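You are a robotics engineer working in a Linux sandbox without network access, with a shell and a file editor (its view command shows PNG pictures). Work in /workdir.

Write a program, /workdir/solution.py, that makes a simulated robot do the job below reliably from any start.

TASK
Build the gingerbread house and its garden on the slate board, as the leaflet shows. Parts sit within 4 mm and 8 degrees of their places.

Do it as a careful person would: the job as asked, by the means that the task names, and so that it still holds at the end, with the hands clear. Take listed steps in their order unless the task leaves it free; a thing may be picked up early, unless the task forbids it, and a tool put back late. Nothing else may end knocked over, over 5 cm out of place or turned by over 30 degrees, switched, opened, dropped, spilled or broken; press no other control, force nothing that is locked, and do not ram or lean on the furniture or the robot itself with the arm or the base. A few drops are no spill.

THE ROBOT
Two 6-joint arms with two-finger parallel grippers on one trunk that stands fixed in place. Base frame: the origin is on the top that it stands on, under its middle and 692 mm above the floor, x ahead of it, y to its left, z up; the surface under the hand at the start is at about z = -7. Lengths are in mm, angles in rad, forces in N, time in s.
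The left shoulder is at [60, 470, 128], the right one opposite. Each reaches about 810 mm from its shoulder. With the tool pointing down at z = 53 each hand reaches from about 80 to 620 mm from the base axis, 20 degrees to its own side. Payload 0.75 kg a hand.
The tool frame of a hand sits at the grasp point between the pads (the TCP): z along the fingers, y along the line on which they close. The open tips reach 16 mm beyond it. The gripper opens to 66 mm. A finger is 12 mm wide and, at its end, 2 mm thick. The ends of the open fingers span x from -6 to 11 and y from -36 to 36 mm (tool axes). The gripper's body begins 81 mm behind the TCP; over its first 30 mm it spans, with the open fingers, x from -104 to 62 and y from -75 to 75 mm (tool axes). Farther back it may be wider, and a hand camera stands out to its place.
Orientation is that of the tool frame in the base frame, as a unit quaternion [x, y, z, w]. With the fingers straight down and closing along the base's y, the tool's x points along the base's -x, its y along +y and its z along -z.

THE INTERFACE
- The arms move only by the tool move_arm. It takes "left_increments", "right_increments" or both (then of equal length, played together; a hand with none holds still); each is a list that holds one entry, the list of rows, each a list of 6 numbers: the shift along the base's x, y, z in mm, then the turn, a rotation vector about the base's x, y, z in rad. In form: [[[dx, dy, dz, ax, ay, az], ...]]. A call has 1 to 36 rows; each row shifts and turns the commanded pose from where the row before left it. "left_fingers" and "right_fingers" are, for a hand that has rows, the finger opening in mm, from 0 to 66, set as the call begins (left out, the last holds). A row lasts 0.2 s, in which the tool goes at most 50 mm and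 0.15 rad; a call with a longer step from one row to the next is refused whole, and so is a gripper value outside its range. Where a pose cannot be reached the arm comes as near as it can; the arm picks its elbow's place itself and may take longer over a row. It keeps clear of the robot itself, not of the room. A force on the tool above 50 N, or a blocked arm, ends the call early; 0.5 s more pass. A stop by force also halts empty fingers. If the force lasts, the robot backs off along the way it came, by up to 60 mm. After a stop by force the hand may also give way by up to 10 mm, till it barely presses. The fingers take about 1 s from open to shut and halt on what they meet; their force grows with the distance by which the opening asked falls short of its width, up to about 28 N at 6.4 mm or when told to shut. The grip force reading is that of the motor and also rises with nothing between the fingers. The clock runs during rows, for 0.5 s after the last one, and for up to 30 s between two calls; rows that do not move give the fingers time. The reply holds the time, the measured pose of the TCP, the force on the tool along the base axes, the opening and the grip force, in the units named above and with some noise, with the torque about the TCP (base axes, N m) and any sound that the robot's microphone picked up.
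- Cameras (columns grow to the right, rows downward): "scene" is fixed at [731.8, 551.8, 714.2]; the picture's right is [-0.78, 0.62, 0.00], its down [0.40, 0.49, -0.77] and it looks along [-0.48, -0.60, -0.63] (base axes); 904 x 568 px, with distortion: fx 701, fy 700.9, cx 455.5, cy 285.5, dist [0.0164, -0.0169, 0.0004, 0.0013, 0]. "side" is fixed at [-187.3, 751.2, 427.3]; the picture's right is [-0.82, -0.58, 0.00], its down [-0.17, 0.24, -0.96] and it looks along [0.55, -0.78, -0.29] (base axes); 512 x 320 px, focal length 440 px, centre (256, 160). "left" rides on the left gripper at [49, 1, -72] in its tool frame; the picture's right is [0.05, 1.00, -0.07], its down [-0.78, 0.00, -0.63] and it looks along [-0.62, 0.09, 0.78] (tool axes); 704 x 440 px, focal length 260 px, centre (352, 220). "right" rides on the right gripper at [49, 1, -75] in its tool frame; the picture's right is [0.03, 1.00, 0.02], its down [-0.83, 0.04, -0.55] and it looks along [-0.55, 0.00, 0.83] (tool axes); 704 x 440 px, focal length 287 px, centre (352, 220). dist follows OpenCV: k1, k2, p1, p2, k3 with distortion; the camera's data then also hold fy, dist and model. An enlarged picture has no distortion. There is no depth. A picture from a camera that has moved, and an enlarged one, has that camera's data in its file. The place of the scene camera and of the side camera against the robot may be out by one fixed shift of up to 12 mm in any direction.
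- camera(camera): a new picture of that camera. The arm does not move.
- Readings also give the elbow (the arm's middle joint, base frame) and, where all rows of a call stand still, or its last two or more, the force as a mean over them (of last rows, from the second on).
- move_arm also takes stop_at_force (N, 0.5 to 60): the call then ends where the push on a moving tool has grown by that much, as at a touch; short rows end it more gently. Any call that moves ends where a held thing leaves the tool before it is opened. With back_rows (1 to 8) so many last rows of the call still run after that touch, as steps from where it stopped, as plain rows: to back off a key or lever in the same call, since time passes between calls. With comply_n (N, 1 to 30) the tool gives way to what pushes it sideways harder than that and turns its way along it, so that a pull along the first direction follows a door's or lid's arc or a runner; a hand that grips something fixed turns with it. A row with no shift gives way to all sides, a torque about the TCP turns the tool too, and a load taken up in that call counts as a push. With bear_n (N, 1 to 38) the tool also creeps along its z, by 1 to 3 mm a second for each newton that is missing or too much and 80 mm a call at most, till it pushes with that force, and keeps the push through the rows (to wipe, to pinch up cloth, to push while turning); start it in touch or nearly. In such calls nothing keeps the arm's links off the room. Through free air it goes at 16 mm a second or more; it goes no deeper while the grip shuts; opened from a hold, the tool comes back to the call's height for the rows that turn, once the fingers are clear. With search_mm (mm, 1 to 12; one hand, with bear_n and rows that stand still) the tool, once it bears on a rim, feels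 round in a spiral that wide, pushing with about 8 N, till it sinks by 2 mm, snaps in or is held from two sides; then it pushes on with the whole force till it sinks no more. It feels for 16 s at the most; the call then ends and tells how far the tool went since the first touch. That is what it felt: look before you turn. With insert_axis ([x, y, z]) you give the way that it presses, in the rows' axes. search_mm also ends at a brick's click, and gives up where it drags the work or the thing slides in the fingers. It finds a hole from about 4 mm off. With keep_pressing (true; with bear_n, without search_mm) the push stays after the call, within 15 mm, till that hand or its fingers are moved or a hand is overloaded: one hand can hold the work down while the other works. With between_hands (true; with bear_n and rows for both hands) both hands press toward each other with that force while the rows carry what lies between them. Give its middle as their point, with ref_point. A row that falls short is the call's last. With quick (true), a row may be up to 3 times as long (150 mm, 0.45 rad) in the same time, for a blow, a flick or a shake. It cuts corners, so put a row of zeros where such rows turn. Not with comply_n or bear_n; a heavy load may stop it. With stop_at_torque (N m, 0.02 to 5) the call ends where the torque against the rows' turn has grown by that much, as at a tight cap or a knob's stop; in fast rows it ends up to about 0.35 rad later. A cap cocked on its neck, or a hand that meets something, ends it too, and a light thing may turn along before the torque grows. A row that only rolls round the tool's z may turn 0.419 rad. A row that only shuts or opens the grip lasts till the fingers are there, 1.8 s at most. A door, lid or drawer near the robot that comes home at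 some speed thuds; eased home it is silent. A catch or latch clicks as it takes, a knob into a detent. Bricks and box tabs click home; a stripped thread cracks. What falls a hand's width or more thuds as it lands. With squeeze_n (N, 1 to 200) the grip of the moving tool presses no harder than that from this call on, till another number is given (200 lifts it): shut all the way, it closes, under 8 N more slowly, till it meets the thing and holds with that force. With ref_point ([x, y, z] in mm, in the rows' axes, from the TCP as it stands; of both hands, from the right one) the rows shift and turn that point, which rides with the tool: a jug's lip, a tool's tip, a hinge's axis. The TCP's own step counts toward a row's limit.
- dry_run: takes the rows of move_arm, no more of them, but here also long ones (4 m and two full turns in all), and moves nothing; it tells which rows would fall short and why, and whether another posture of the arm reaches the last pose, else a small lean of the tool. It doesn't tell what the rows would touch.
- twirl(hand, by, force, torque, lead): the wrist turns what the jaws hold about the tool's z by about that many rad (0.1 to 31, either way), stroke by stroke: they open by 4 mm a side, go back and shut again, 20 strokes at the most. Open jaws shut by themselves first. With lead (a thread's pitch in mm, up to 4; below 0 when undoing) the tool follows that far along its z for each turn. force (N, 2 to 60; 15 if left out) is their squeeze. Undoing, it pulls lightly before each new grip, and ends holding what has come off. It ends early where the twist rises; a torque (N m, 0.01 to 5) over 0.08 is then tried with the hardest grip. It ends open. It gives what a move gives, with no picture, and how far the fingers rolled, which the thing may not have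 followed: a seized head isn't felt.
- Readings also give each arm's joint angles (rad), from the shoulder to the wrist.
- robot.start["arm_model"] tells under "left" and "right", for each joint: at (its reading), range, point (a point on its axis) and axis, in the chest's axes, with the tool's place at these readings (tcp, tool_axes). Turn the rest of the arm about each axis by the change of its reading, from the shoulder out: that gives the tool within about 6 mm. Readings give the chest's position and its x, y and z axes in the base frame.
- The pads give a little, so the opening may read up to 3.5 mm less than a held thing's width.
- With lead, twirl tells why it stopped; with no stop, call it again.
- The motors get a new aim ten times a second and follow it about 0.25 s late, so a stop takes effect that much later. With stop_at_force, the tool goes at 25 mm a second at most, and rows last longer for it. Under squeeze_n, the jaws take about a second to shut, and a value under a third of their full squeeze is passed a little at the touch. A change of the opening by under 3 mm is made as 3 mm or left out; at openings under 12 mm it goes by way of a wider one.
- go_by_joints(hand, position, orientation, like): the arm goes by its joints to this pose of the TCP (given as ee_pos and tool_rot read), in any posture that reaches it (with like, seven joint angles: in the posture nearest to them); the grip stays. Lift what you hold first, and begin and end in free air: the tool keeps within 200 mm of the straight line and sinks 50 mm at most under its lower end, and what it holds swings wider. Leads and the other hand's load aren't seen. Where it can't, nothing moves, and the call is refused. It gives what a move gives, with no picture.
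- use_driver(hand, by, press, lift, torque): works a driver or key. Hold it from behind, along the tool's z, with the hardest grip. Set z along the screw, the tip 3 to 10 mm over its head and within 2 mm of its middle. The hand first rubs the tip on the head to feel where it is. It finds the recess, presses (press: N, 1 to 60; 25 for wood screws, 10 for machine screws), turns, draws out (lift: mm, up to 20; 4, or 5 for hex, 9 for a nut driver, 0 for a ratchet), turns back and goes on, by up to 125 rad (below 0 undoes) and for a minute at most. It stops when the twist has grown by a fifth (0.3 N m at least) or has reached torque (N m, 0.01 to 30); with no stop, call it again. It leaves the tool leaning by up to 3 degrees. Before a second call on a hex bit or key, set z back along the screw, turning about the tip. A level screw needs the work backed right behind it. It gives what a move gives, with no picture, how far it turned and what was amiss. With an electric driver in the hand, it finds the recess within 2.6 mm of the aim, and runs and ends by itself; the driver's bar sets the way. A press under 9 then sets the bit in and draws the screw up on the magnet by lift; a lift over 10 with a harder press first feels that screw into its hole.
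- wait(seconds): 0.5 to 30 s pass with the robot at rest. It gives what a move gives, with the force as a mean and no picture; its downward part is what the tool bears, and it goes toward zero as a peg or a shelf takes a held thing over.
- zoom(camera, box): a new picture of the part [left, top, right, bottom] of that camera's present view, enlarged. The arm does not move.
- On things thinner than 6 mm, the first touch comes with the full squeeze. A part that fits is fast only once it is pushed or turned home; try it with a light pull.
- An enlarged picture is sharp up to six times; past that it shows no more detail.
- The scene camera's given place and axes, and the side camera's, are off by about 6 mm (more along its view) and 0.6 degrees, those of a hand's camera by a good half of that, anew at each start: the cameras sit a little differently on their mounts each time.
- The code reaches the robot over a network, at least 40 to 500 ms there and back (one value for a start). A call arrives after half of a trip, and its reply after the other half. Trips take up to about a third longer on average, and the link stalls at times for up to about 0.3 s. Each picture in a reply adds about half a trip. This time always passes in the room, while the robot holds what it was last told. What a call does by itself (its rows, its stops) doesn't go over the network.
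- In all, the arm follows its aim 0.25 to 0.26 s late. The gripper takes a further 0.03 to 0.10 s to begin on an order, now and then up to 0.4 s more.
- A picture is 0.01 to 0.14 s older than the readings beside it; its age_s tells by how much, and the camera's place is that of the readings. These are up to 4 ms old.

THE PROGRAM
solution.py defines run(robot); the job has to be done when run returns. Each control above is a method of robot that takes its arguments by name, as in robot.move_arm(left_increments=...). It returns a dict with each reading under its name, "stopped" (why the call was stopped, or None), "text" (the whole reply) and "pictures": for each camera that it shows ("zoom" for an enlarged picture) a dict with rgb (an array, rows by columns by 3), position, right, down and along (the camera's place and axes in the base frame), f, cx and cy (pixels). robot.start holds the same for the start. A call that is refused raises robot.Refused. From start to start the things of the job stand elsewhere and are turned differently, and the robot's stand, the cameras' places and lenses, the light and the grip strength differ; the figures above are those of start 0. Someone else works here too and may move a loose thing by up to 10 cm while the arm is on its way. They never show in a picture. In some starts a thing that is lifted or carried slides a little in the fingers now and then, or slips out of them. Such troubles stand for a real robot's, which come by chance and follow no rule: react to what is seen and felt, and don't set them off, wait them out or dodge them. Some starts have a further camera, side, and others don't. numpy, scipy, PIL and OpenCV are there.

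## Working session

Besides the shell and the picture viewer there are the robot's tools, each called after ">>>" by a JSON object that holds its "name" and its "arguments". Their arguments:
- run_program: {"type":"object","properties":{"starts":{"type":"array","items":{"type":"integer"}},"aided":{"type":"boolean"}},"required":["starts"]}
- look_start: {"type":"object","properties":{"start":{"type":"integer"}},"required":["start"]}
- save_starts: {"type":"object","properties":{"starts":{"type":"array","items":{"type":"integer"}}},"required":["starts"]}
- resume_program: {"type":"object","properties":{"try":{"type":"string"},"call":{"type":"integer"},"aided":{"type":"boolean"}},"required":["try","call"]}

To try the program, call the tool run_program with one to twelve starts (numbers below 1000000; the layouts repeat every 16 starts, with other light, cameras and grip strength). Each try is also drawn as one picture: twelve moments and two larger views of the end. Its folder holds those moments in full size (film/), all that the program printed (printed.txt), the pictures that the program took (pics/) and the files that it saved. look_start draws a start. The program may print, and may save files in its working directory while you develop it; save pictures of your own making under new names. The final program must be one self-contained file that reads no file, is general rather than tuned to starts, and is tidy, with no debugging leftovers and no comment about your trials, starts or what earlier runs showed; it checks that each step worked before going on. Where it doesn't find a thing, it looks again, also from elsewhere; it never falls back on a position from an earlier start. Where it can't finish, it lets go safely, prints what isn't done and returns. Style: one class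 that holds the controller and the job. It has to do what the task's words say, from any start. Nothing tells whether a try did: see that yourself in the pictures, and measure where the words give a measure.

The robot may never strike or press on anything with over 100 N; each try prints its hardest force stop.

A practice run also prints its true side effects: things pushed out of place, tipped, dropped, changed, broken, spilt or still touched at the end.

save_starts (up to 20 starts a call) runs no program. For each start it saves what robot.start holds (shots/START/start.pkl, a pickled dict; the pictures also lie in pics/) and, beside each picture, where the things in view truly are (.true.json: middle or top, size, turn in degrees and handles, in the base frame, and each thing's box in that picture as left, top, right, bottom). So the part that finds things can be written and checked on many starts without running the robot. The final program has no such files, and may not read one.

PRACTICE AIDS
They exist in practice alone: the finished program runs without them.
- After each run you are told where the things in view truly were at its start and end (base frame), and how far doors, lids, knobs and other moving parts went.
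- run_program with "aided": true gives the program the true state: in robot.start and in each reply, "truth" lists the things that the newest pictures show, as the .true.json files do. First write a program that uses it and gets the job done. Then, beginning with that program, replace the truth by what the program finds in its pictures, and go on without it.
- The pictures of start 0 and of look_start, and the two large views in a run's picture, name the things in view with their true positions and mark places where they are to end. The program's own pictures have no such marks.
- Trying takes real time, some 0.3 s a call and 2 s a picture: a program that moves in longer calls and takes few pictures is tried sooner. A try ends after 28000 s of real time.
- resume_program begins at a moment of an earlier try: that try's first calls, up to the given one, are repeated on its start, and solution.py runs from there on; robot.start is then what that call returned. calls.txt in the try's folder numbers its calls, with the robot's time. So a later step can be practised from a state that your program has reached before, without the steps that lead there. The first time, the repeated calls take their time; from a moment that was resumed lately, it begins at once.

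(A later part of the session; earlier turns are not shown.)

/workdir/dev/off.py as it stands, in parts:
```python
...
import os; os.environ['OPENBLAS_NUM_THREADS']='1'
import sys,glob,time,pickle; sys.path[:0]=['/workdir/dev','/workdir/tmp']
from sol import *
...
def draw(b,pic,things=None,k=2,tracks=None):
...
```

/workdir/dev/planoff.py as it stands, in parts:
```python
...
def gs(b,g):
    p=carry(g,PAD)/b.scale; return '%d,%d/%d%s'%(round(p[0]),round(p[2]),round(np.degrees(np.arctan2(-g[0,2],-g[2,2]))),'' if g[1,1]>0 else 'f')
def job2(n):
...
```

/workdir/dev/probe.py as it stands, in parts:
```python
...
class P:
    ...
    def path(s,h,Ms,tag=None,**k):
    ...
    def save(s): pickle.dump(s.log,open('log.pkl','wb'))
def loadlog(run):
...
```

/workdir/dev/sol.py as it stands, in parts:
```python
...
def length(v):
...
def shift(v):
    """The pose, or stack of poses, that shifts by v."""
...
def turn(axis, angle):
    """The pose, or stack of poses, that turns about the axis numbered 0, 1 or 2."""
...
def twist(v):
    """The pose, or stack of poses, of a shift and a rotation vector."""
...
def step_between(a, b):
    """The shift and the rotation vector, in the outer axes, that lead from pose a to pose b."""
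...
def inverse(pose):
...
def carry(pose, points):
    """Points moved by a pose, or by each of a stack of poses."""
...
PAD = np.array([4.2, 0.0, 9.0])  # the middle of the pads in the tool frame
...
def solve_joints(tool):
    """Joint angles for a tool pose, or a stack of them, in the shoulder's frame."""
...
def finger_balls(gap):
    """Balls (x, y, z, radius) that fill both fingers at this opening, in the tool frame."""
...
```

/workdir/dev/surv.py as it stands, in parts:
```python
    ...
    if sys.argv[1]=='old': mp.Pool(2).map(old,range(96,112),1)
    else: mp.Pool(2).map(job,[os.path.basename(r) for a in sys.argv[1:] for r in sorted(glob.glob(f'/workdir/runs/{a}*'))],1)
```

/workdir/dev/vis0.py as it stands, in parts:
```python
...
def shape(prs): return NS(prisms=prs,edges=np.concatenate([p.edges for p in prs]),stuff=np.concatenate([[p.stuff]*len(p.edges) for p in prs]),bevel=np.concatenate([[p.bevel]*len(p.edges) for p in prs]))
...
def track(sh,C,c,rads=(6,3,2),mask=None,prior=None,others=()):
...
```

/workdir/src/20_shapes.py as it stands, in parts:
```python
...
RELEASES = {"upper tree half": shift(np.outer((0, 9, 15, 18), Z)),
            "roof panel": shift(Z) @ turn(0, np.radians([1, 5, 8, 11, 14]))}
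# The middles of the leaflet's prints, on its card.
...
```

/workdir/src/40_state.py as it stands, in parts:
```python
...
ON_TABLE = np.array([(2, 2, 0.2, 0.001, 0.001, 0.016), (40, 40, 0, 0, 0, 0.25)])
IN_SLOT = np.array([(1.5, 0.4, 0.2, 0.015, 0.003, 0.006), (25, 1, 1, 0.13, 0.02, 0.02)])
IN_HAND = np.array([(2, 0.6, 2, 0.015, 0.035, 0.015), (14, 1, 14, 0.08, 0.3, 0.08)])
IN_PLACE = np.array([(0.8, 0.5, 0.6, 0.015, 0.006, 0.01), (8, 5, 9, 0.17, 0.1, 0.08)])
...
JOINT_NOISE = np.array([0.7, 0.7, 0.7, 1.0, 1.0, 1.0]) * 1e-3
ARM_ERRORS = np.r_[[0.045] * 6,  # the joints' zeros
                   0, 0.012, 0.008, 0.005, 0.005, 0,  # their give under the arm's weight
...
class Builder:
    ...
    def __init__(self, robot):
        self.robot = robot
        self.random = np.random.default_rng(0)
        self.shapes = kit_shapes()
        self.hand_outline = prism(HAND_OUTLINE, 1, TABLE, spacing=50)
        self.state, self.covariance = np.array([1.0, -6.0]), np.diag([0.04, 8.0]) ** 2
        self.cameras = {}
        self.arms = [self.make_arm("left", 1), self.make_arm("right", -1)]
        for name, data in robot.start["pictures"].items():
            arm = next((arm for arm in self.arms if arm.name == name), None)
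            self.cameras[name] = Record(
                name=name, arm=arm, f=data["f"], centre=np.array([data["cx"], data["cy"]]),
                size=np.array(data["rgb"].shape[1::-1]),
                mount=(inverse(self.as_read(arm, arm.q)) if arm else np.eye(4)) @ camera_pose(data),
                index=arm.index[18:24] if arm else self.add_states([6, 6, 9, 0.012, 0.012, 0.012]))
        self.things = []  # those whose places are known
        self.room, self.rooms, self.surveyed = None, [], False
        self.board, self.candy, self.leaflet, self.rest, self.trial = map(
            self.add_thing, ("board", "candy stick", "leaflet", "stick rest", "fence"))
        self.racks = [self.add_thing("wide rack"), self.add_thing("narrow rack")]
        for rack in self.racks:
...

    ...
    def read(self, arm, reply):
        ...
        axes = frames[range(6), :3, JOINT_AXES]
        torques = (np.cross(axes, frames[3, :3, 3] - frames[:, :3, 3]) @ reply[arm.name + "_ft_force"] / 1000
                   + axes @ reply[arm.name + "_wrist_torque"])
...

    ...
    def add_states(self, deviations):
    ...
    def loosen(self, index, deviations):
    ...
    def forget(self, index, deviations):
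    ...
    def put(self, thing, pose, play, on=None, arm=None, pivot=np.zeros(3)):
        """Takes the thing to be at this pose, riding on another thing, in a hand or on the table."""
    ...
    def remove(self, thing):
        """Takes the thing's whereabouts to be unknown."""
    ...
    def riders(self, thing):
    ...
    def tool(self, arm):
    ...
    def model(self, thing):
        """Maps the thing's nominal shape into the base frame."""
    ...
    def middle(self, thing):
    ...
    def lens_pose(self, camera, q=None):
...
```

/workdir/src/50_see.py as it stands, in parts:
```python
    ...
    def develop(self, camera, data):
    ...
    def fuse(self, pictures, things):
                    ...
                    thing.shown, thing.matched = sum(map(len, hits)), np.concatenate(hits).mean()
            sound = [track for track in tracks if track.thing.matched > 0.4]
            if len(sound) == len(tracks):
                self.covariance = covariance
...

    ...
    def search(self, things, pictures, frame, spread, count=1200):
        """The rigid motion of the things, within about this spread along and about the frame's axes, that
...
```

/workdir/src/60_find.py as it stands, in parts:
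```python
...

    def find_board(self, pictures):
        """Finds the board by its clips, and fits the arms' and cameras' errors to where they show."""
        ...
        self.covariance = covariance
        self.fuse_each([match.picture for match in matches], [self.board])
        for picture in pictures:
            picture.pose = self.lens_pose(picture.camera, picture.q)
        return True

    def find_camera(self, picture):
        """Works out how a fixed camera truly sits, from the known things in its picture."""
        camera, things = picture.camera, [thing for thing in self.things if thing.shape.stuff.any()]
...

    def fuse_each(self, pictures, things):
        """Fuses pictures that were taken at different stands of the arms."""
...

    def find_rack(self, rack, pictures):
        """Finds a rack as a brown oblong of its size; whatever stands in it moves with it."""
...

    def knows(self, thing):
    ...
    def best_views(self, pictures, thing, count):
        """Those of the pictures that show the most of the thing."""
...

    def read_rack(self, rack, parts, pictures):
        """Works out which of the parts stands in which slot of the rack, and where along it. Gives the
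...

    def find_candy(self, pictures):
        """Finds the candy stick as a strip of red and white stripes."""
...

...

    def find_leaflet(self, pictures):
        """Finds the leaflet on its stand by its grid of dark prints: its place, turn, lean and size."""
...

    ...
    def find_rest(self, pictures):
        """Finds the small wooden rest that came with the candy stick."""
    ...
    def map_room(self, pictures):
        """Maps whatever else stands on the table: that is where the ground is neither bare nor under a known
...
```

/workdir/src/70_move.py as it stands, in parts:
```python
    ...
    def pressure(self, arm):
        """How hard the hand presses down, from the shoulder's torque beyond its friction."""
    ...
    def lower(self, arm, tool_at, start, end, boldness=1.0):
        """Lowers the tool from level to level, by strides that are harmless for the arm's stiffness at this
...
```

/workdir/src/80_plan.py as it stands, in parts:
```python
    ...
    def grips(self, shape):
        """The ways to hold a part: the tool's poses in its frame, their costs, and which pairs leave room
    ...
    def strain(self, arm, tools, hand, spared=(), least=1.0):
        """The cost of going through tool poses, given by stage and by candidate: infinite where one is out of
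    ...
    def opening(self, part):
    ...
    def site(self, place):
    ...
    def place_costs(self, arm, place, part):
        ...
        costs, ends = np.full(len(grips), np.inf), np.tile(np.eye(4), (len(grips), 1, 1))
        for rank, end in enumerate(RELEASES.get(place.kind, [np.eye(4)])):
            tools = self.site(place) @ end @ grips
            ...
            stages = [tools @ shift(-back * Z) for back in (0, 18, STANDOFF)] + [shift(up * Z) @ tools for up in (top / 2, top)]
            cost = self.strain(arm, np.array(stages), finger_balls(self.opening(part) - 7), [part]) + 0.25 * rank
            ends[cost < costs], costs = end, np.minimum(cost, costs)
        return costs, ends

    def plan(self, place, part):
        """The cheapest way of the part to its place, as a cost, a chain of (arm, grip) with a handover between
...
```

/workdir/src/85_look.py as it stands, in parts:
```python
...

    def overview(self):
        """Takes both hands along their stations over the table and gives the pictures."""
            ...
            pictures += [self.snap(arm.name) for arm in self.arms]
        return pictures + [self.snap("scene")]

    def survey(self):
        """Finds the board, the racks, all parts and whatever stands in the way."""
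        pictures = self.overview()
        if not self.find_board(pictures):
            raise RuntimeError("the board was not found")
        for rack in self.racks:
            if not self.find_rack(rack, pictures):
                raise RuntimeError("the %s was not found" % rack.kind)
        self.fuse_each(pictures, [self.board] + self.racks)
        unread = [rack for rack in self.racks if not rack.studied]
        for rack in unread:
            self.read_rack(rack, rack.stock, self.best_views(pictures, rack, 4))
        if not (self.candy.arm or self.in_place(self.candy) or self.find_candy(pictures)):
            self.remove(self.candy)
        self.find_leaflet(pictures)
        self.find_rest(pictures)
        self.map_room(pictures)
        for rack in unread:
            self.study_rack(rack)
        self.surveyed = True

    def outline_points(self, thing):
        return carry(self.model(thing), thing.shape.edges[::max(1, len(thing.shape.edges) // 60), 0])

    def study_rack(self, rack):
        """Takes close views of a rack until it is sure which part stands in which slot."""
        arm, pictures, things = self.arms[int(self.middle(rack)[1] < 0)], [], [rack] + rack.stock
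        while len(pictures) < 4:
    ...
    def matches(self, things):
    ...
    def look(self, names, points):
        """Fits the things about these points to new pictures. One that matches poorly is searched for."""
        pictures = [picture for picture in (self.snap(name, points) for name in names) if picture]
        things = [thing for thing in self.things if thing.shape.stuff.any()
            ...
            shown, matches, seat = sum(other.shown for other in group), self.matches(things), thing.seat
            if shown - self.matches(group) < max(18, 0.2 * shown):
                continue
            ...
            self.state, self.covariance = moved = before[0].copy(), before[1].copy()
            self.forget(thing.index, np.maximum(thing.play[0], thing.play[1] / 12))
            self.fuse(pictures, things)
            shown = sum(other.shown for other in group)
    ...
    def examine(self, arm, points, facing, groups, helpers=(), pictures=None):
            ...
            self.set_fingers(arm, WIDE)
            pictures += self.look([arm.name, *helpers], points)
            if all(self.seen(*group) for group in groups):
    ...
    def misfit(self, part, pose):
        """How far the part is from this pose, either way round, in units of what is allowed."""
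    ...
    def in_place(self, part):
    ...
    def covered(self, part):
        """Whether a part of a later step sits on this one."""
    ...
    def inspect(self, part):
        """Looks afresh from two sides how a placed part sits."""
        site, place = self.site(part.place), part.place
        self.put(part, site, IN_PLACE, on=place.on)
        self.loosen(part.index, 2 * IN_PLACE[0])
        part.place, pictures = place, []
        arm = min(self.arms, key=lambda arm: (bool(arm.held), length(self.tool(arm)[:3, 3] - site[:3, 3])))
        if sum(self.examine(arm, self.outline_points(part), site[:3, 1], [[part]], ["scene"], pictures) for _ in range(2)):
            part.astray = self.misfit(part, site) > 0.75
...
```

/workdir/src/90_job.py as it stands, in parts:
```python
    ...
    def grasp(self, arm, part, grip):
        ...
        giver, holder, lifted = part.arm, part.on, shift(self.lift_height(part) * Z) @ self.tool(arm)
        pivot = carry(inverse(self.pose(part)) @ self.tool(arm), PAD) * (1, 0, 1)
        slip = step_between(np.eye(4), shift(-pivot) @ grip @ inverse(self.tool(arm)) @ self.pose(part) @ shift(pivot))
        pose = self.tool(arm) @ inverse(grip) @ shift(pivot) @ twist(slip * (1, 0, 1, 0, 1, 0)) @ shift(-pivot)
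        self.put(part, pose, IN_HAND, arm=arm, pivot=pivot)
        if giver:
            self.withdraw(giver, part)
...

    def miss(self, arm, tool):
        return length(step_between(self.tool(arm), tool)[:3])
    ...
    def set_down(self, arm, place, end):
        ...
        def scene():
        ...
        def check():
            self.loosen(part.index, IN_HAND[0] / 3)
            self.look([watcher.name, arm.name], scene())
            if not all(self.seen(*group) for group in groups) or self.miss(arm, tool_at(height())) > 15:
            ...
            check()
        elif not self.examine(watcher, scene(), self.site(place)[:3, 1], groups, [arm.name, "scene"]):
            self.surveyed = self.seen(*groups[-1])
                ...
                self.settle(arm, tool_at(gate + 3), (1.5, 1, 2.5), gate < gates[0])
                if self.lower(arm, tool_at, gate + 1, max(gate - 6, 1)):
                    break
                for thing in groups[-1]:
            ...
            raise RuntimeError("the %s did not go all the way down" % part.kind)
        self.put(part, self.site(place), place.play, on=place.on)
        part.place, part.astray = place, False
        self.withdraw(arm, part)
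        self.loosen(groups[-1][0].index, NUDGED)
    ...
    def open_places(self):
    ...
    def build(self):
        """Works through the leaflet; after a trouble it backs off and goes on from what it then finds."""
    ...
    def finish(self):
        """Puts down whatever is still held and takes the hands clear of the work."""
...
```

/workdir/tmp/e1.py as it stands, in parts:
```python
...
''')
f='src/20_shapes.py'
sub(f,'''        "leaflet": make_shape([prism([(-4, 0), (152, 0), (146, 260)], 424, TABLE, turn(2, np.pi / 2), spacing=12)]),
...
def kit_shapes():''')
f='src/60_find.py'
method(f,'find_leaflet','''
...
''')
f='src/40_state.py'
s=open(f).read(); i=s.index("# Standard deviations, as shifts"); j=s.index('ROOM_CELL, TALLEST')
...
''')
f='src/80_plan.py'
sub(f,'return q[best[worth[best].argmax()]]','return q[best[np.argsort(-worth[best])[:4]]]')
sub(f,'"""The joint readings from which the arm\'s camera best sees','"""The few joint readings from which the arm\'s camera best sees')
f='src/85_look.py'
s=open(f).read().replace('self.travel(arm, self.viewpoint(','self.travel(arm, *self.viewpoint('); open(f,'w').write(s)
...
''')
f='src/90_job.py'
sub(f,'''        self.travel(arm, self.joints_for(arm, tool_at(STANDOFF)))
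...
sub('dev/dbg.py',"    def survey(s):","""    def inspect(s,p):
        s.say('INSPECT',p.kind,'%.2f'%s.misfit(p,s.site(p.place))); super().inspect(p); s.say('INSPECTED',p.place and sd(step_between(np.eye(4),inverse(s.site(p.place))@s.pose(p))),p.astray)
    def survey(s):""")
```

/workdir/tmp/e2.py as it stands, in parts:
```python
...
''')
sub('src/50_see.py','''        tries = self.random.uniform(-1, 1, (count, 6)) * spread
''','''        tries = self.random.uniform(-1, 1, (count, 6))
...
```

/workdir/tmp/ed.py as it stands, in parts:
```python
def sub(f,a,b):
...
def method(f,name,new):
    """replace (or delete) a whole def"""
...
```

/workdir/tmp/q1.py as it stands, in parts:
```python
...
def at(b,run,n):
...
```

```bash
cd /workdir && PYTHONPATH=tmp python3 - <<'E'
from ed import *
method('src/60_find.py','find_camera','''
    def find_camera(self, camera):
        """Works out how a fixed camera truly sits, from the known things in its view."""
        things = [thing for thing in self.things if thing.shape.stuff.any()]
        picture = self.snap(camera.name, self.outline_points(self.board), 110)
        if picture:
            motion, _ = self.search(things, [picture], picture.pose, 3.5 * CAMERA_ERRORS * (0, 0, 1, 1, 1, 1), 5000)
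            camera.mount = inverse(motion) @ picture.pose
            self.forget(camera.index, CAMERA_ERRORS * (0.2, 0.2, 1, 0.1, 0.1, 1))
            lever = np.cross(np.eye(3), carry(inverse(camera.mount), self.middle(self.board)))
            orbit = np.r_[-lever.T, np.eye(3)] * CAMERA_ERRORS[3]
            self.covariance[np.ix_(camera.index, camera.index)] += orbit @ orbit.T
            camera.sound = bool(self.fuse([picture], things)) and self.matches(things) > 150

    def find_again(self, thing, pictures):
        """Looks for a known thing, with all that it carries, near to where it was."""
        if not self.knows(thing):
            return False
        pose, views = self.pose(thing), self.best_views(pictures, thing, 6)
        motion, score = self.search([thing] + self.riders(thing), views, pose, 2 * ON_TABLE[1], 4000)
        if score > 0.4:
            self.put(thing, motion @ pose, ON_TABLE)
        return score > 0.4
''')
sub('src/40_state.py','''self.add_states([6, 6, 9, 0.012, 0.012, 0.012]))''','''self.add_states(CAMERA_ERRORS), sound=bool(arm))''')
sub('src/40_state.py','ARM_ERRORS =','CAMERA_ERRORS = np.array([6, 6, 9, 0.012, 0.012, 0.012])\nARM_ERRORS =')
sub('src/40_state.py','(14, 1, 14, 0.08, 0.3, 0.08)','(14, 0, 14, 0, 0.3, 0)')
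sub('src/85_look.py','return pictures + [self.snap("scene")]','return pictures')
method('src/85_look.py','survey','''
    def survey(self):
        """Finds the board, the racks, all parts and whatever stands in the way."""
        pictures, whole = self.overview(), self.snap("scene")
        if not (self.find_again(self.board, pictures) or self.find_board(pictures + [whole])):
            raise RuntimeError("the board was not found")
        for rack in self.racks:
            if not (self.find_again(rack, pictures) or self.find_rack(rack, pictures + [whole])):
                raise RuntimeError("the %s was not found" % rack.kind)
        self.fuse_each(pictures, [self.board] + self.racks)
        unread = [rack for rack in self.racks if not rack.studied]
        for rack in unread:
            self.read_rack(rack, rack.stock, self.best_views(pictures, rack, 4))
        for camera in self.cameras.values():
            if not camera.sound:
                self.find_camera(camera)
        whole.pose = self.lens_pose(whole.camera)
        pictures += [whole] * whole.camera.sound
        if not (self.candy.arm or self.in_place(self.candy) or self.find_candy(pictures)):
            self.remove(self.candy)
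        self.find_leaflet(pictures)
        self.find_rest(pictures)
        self.map_room(pictures)
        for rack in unread:
            self.study_rack(rack)
        self.surveyed = True
''')
sub('src/50_see.py','''            sound = [track for track in tracks if track.thing.matched > 0.4]
''','''            for picture in pictures:
                picture.matched = np.concatenate([[0]] + [track.hits for track in tracks if track.picture is picture]).mean()
            sound = [track for track in tracks if track.picture.camera.arm or track.picture.matched > 0.55]
            if len(sound) == len(tracks):
                sound = [track for track in tracks if track.thing.matched > 0.4]
''')
sub('src/85_look.py','''for name in names) if picture]''','''for name in names if self.cameras[name].sound) if picture]''')
sub('src/85_look.py','''            if shown - self.matches(group) < max(18, 0.2 * shown):''','''            if shown - self.matches(group) < max(18, 0.3 * shown) or (self.in_place(thing) and self.covered(thing)):''')
sub('src/85_look.py','''            self.forget(thing.index, np.maximum(thing.play[0], thing.play[1] / 12))
''','''            self.state[thing.index] = 0
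            self.loosen(thing.index, thing.play[1] / 10)
''')
sub('src/20_shapes.py','''            "roof panel": shift(Z) @ turn(0, np.radians([1, 5, 8, 11, 14]))}''','''            "roof panel": shift(Z) @ turn(0, np.radians([1, 5, 8, 11, 14])),
            "candy stick": shift(np.outer((1, 2.5, 4, 5.5), Z))}''')
sub('src/80_plan.py','''            cost = self.strain(arm, np.array(stages), finger_balls(self.opening(part) - 7), [part]) + 0.25 * rank
''','''            cost = self.strain(arm, np.array(stages), fingers, [part]) + 0.25 * rank
''')
sub('src/80_plan.py','''        for rank, end in enumerate(''','''        fingers = np.concatenate([finger_balls(self.opening(part) - less) for less in (7, 12)])
        for rank, end in enumerate(''')
sub('src/90_job.py','''        pivot = carry(inverse(self.pose(part)) @ self.tool(arm), PAD) * (1, 0, 1)
        slip = step_between(np.eye(4), shift(-pivot) @ grip @ inverse(self.tool(arm)) @ self.pose(part) @ shift(pivot))
        pose = self.tool(arm) @ inverse(grip) @ shift(pivot) @ twist(slip * (1, 0, 1, 0, 1, 0)) @ shift(-pivot)
        self.put(part, pose, IN_HAND, arm=arm, pivot=pivot)
''','''        self.note_held(arm, part, grip)
''')
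sub('src/90_job.py','''    def miss(self''','''    def note_held(self, arm, part, grip):
        """The fingers have squared the part up between them, and left it as it was in their plane."""
        pivot = carry(inverse(self.pose(part)) @ self.tool(arm), PAD) * (1, 0, 1)
        slip = step_between(np.eye(4), shift(-pivot) @ grip @ inverse(self.tool(arm)) @ self.pose(part) @ shift(pivot))
        pose = self.tool(arm) @ inverse(grip) @ shift(pivot) @ twist(slip * (1, 0, 1, 0, 1, 0)) @ shift(-pivot)
        self.put(part, pose, IN_HAND, arm=arm, pivot=pivot)

    def note_placed(self, part, place):
        self.put(part, self.site(place), place.play, on=place.on)
        part.place, part.astray = place, False

    def miss(self''')
sub('src/90_job.py','''        self.put(part, self.site(place), place.play, on=place.on)
        part.place, part.astray = place, False
        self.withdraw''','''        self.note_placed(part, place)
        self.withdraw''')
sub('src/85_look.py','''        site, place = self.site(part.place), part.place
        self.put(part, site, IN_PLACE, on=place.on)
        self.loosen(part.index, 2 * IN_PLACE[0])
        part.place, pictures = place, []
''','''        site, pictures = self.site(part.place), []
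        self.note_placed(part, part.place)
        self.loosen(part.index, 2 * IN_PLACE[0])
''')
s=open('src/90_job.py').read()
s=s.replace('self.look([watcher.name, arm.name], scene())','self.look(self.cameras, scene())')
s=s.replace('groups, [arm.name, "scene"]):','groups, self.cameras):')
s=s.replace('''                if self.lower(arm, tool_at, gate + 1, max(gate - 6, 1)):
''','''                if self.lower(arm, tool_at, gate + 1, max(gate - 6, 1)) or not place.gates:
''')
open('src/90_job.py','w').write(s)
sub('src/85_look.py','self.look([arm.name, *helpers], points)','self.look(helpers or [arm.name], points)')
sub('src/85_look.py','[[part]], ["scene"], pictures)','[[part]], self.cameras, pictures)')
E
cat > dev/dbg.py <<'E'
"""logging wrapper for practice runs"""
import os,sys,time,pickle,traceback,copy,gzip; sys.path[:0]=['/workdir/dev','/workdir/tmp']
from off import *
def gs(b,g):
    p=carry(g,PAD)/b.scale; return '%d,%d/%d%s'%(round(p[0]),round(p[2]),round(np.degrees(np.arctan2(-g[0,2],-g[2,2]))),'' if g[1,1]>0 else 'f')
def sd(v): return np.r_[v[:3],np.degrees(v[3:])]
def ix(x,xs): return next((i for i,y in enumerate(xs) if y is x),None)
def allthings(b): return b.parts+b.racks+[b.board,b.leaflet,b.rest,b.trial]
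def enc(b,x):
    if isinstance(x,Record):
        for tag,xs in (('arm',b.arms),('thing',allthings(b)),('place',b.places)):
            if ix(x,xs) is not None: return ('@',tag,ix(x,xs))
        return ('@','rec',{k:enc(b,v) for k,v in vars(x).items()})
    return list(x) if isinstance(x,dict) else x
def dec(b,x):
    if isinstance(x,tuple) and len(x)==3 and isinstance(x[0],str) and x[0]=='@':
        return Record(**{k:dec(b,v) for k,v in x[2].items()}) if x[1]=='rec' else dict(arm=b.arms,thing=allthings(b),place=b.places)[x[1]][x[2]]
    return x
class Spy:
    def __init__(s,r): s.r=r; s.start=r.start; s.Refused=r.Refused; s.n=0; s.last=r.start; s.truth=[]
    def __getattr__(s,k):
        def f(**a):
            s.n+=1; out=getattr(s.r,k)(**a)
            if 't' in out: s.last=out
            if k=='zoom': s.truth+=[t for t in out.get('truth',[]) if t not in s.truth]
            return out
        return f
def event(name):
    def f(s,*a):
        top=s.depth==0; s.depth+=1
        if top: e=dict(n=s.robot.n,name=name,args=[enc(s,x) for x in a],arms=[(m.q,m.gap) for m in s.arms]); s.shots={}; s.robot.truth=[]
        try: return getattr(Builder,name)(s,*a)
        finally:
            s.depth-=1
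            if top:
                if name=='look': e.update(shots=s.shots,truth=s.robot.truth,poses={ix(t,allthings(s)):s.model(t) for t in s.things})
                pickle.dump(e,s.ev); s.ev.flush()
    return f
class Logged(Builder):
    depth=1; shots={}
    for k in('look','note_held','note_placed','loosen','forget','remove','put','find_board','find_rack','find_again','read_rack','find_candy','find_leaflet','find_camera','fuse_each'): vars()[k]=event(k)
class Dev(Logged):
    def __init__(s,robot):
        s.f=open('log.txt','w'); s.ev=open('events.pkl','wb'); s.moves=[]; s.t0=time.time(); super().__init__(Spy(robot)); s.depth=0
    def say(s,*a): print('%4d %5.0f %4.0f'%(s.robot.n,s.robot.last['t'],time.process_time()),*a,file=s.f,flush=True)
    def __getstate__(s):
        d={k:v for k,v in s.__dict__.items() if k not in('f','ev','robot','moves','quiet')}
        if s.rooms:
            if getattr(s,'saved',None) is not s.rooms: s.saved=s.rooms; s.roomfile=os.path.abspath('rooms%d.npy'%s.robot.n); np.save(s.roomfile,s.rooms)
            d.update(saved=None,rooms=s.roomfile,room=ix(s.room,s.rooms))
        return d
    def dump(s,tag,extra=None): pickle.dump((s,extra),gzip.open('st_%04d_%s.gz'%(s.robot.n,tag),'wb',1))
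    def rows_for(s,arm,way):
        arm.dbg=dict(q0=arm.q,goal=way[-1],effort0=arm.effort,lead=arm.lead.copy()); return super().rows_for(arm,way)
    def play(s,moves,*t,**o):
        try: super().play(moves,*t,**o)
        except RuntimeError: s.say('HALT',s.robot.last['text'][:300].split('\nt:')[0]); raise
        finally:
            who=sys._getframe(1).f_code.co_name
            if s.robot.last.get('sound'): s.say('SOUND',s.robot.last['sound'])
            for a,rows in moves:
                s.moves.append(dict(getattr(a,'dbg',{}),n=s.robot.n,who=who,arm=a.name,q=a.q,cmd=solve_joints(inverse(a.shoulder)@a.command),effort=a.effort,touch=t,rows=len(rows),F=s.robot.last[a.name+'_ft_force'],held=a.held and a.held.kind,opts=o))
                if who!='steer': s.say(' ',who,a.name,len(rows),'gap',a.gap,*(['q',np.array2string(a.q,precision=2)] if len(rows)>1 else []))
    def steer(s,arm,tool,*a,**k):
        d=step_between(s.tool(arm),tool); r=super().steer(arm,tool,*a,**k)
        s.say('   ',sys._getframe(1).f_code.co_name,arm.name[0],d[:3],'left',sd(r),'P %.1f'%s.pressure(arm)); return r
    def snap(s,*a,**k):
        p=super().snap(*a,**k)
        if p: p.n=s.shots[a[0]]=s.robot.n
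        return p
    def fuse(s,pics,things):
        before={id(t):s.middle(t) for t in things}; tr=super().fuse(pics,things)
        if s.quiet is not None: s.quiet.append((pics,things))
        elif sys._getframe(1).f_code.co_name!='fuse_each': s.report(pics,things,before)
        return tr
    def report(s,pics,things,before):
        s.say('    fuse',' '.join(p.camera.name[:2]+'%d'%(100*getattr(p,'matched',0)) for p in pics),'|',' '.join('%s%s:%d/%.2f/%.1f'%(t.kind[:2],'*' if t.arm else '',t.shown,t.matched,length(s.middle(t)-before[id(t)])) for t in sorted(things,key=lambda t:not t.arm) if t.shown))
        for p in pics: cv2.imwrite('v%04d%s.jpg'%(p.n,p.camera.name[0]),draw(s,p,things,k=1056/p.size[0]),[1,80])
    def read_rack(s,rack,parts,pics):
        r=super().read_rack(rack,parts,pics); s.say('read_rack',rack.kind,int(r),[p.kind[:2] for p in sorted(parts,key=lambda p:p.seat[1,3])]); return r
    def carry_out(s,p):
        G=s.grips(p.part.shape).poses
        s.say('PLAN',p.part.kind,'->',p.place.kind[:5],'%.1f'%p.cost,'room',ix(s.room,s.rooms),*[a.name[0]+gs(s,G[g]) for a,g in p.chain],'end %.0f %.0f'%(p.end[2,3],np.degrees(np.arccos(p.end[2,2])))); s.dump('plan')
        super().carry_out(p)
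        s.say('DONE',p.part.kind,sd(step_between(np.eye(4),inverse(s.site(p.place))@s.pose(p.part))),'misfit %.2f'%s.misfit(p.part,s.site(p.place)))
    def overview(s):
        P=super().overview(); s.dump('overview',[(p.camera.name,p.n,[(q,g) for _,q,g in p.stands]) for p in P]); return P
    def inspect(s,p):
        s.say('INSPECT',p.kind,'%.2f'%s.misfit(p,s.site(p.place))); super().inspect(p); s.say('INSPECTED',p.place and sd(step_between(np.eye(4),inverse(s.site(p.place))@s.pose(p))),p.astray)
    def survey(s):
        super().survey(); s.say('SURVEY leaflet %.1f'%s.leaflet.matched,s.leaflet.fit[4:]*(57.3,100),'rest',s.knows(s.rest),'candy',s.knows(s.candy) and s.middle(s.candy),{k:c.sound for k,c in s.cameras.items() if not c.arm})
    def look(s,*a):
        seats=[(t,t.seat,s.pose(t)) for t in s.things]; s.quiet=[]; P=super().look(*a); pics,things=s.quiet[-1]; s.quiet=None
        for t,seat,pose in seats:
            if t.seat is not seat: s.say('JUMP',t.kind,'*'*bool(t.arm),sd(step_between(np.eye(4),inverse(pose@shift(t.pivot))@s.pose(t)@shift(t.pivot))))
        for p in pics: p.pose=s.lens_pose(p.camera,p.q)
        s.report(pics,things,{id(t):carry(pose,t.shape.middle*s.scale) for t,_,pose in seats}); return P
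    quiet=None
def run(robot,cls=Dev,most=4):
    import sol
    b=cls(robot); count=[0]
    def told(text):
        b.say('TOLD',text); print(b.robot.n,text[:90])
        if text.startswith('Trouble'):
            b.dump('trouble'); count[0]+=1
            if count[0]>=most: raise KeyError('too many troubles')
    sol.print=told
    try: b.build(); b.finish()
    except Exception as e: b.say(traceback.format_exc()); print(repr(e)[:100])
    finally:
        pickle.dump(b.moves,open('moves.pkl','wb')); b.dump('end'); print('real %.0f cpu %.0f open %d'%(time.time()-b.t0,time.process_time(),len(b.open_places())))
def load(f):
    b,x=pickle.load(gzip.open(f)); b.__class__=Builder; b.extra=x
    if isinstance(b.rooms,str): b.rooms=list(np.load(b.rooms)); b.room=b.rooms[b.room]
    return b
def state(run,n):
    return load([x for x in sorted(glob.glob(f'/workdir/runs/{run}/st_*.gz')) if int(x.split('st_')[-1][:4])<=n][-1])
def moves(run): return pickle.load(open(f'/workdir/runs/{run}/moves.pkl','rb'))
def events(run):
    f=open(f'/workdir/runs/{run}/events.pkl','rb')
    try:
        while 1: yield pickle.load(f)
    except EOFError: pass
def zoomfiles(run):
    z=[int(l.split()[0]) for l in open(f'/workdir/runs/{run}/calls.txt') if l.split()[-1]=='zoom']
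    return dict(zip(z,sorted(glob.glob(f'/workdir/runs/{run}/pics/*zoom.png'),key=lambda f:int(os.path.basename(f).split('_')[0]))))
def resurvey(run,n=0):
    """state right after an overview (the first at or after call n), ready for b.survey()"""
    f=[x for x in sorted(glob.glob(f'/workdir/runs/{run}/st_*overview.gz')) if int(x.split('st_')[-1][:4])>=n][0]
    b=load(f); Zf=zoomfiles(run); P=[]
    for name,k,st in b.extra:
        for a,(a.q,a.gap) in zip(b.arms,st): pass
        P.append(b.develop(b.cameras[name],u.load(Zf[k])))
    more=iter([j for j in Zf if j>k]); b.snap=lambda name,*a: b.develop(b.cameras[name],u.load(Zf[next(more)]))
    b.overview=lambda:list(P); b.study_rack=lambda r:None; return b,P
def runs(args): return [os.path.basename(r) for a in args for r in sorted(glob.glob(f'/workdir/runs/{a}*'))]
E
./build.sh && python3 - <<'E'
import sys; sys.path[:0]=['dev','tmp']
from q1 import *
run='016_start120'; Zf=zoomfiles(run)
b=state(run,426); at(b,run,444); 
for c in b.cameras.values(): c.sound=bool(c.arm)
c=b.cameras['scene']; print(b.state[c.index]*(1,1,1,1e3,1e3,1e3)); b.snap=lambda *a:b.develop(c,u.load(Zf[444])); t=time.time(); p0=b.lens_pose(c); b.find_camera(c); print(c.sound,time.time()-t,[(t.kind[:2],t.shown,round(t.matched,2)) for t in b.things if t.shown],sd(step_between(p0,b.lens_pose(c))))
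b=state('016_start116',577); p=b.plan(b.places[-1],b.candy); print(p.cost,[(a.name,gs(b,b.grips(b.candy.shape).poses[g])) for a,g in p.chain],p.end[2,3])
E
grep -o "sound[^\n]*" -r runs/016_start120/printed.txt | head -1
```

```text
[-11.9   5.   -3.3   0.5   9.  -27. ]
True 0.2603285312652588 [('bo', 102, np.float64(0.99)), ('na', 199, np.float64(0.79)), ('ga', 131, np.float64(0.11)), ('ga', 58, np.float64(0.28)), ('fe', 158, np.float64(0.89)), ('fe', 15, np.float64(1.0)), ('lo', 66, np.float64(0.92)), ('up', 103, np.float64(0.92)), ('si', 57, np.float64(0.88)), ('si', 39, np.float64(0.79))] [-26.1 -19.3   9.    1.1  -1.8   0.9]
4.7229012577089655 [('right', '0,10/50f')] 5.5
```

```bash
cd /workdir
python3 - <<'E'
import sys; sys.path[:0]=['dev','tmp']
import probe
L=probe.loadlog('runs/009_start96'); print([list(e['r'].keys()) for e in L[1:2]])
E
cat solution.py
```

```text
[['stopped', 'text', 't', 'left_ee_pos', 'left_tool_rot', 'left_ft_force', 'left_wrist_torque', 'left_finger_gap', 'left_grip_force', 'left_joint angles', 'left_elbow', 'right_ee_pos', 'right_tool_rot', 'right_ft_force', 'right_wrist_torque', 'right_finger_gap', 'right_grip_force', 'right_joint angles', 'right_elbow', "left joints allow a turn about the tool's z of", "right joints allow a turn about the tool's z of", 'chest position', 'chest axes']]
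import sys; sys.path.insert(0,'/workdir/dev')
import dbg
def run(robot): dbg.run(robot)
```

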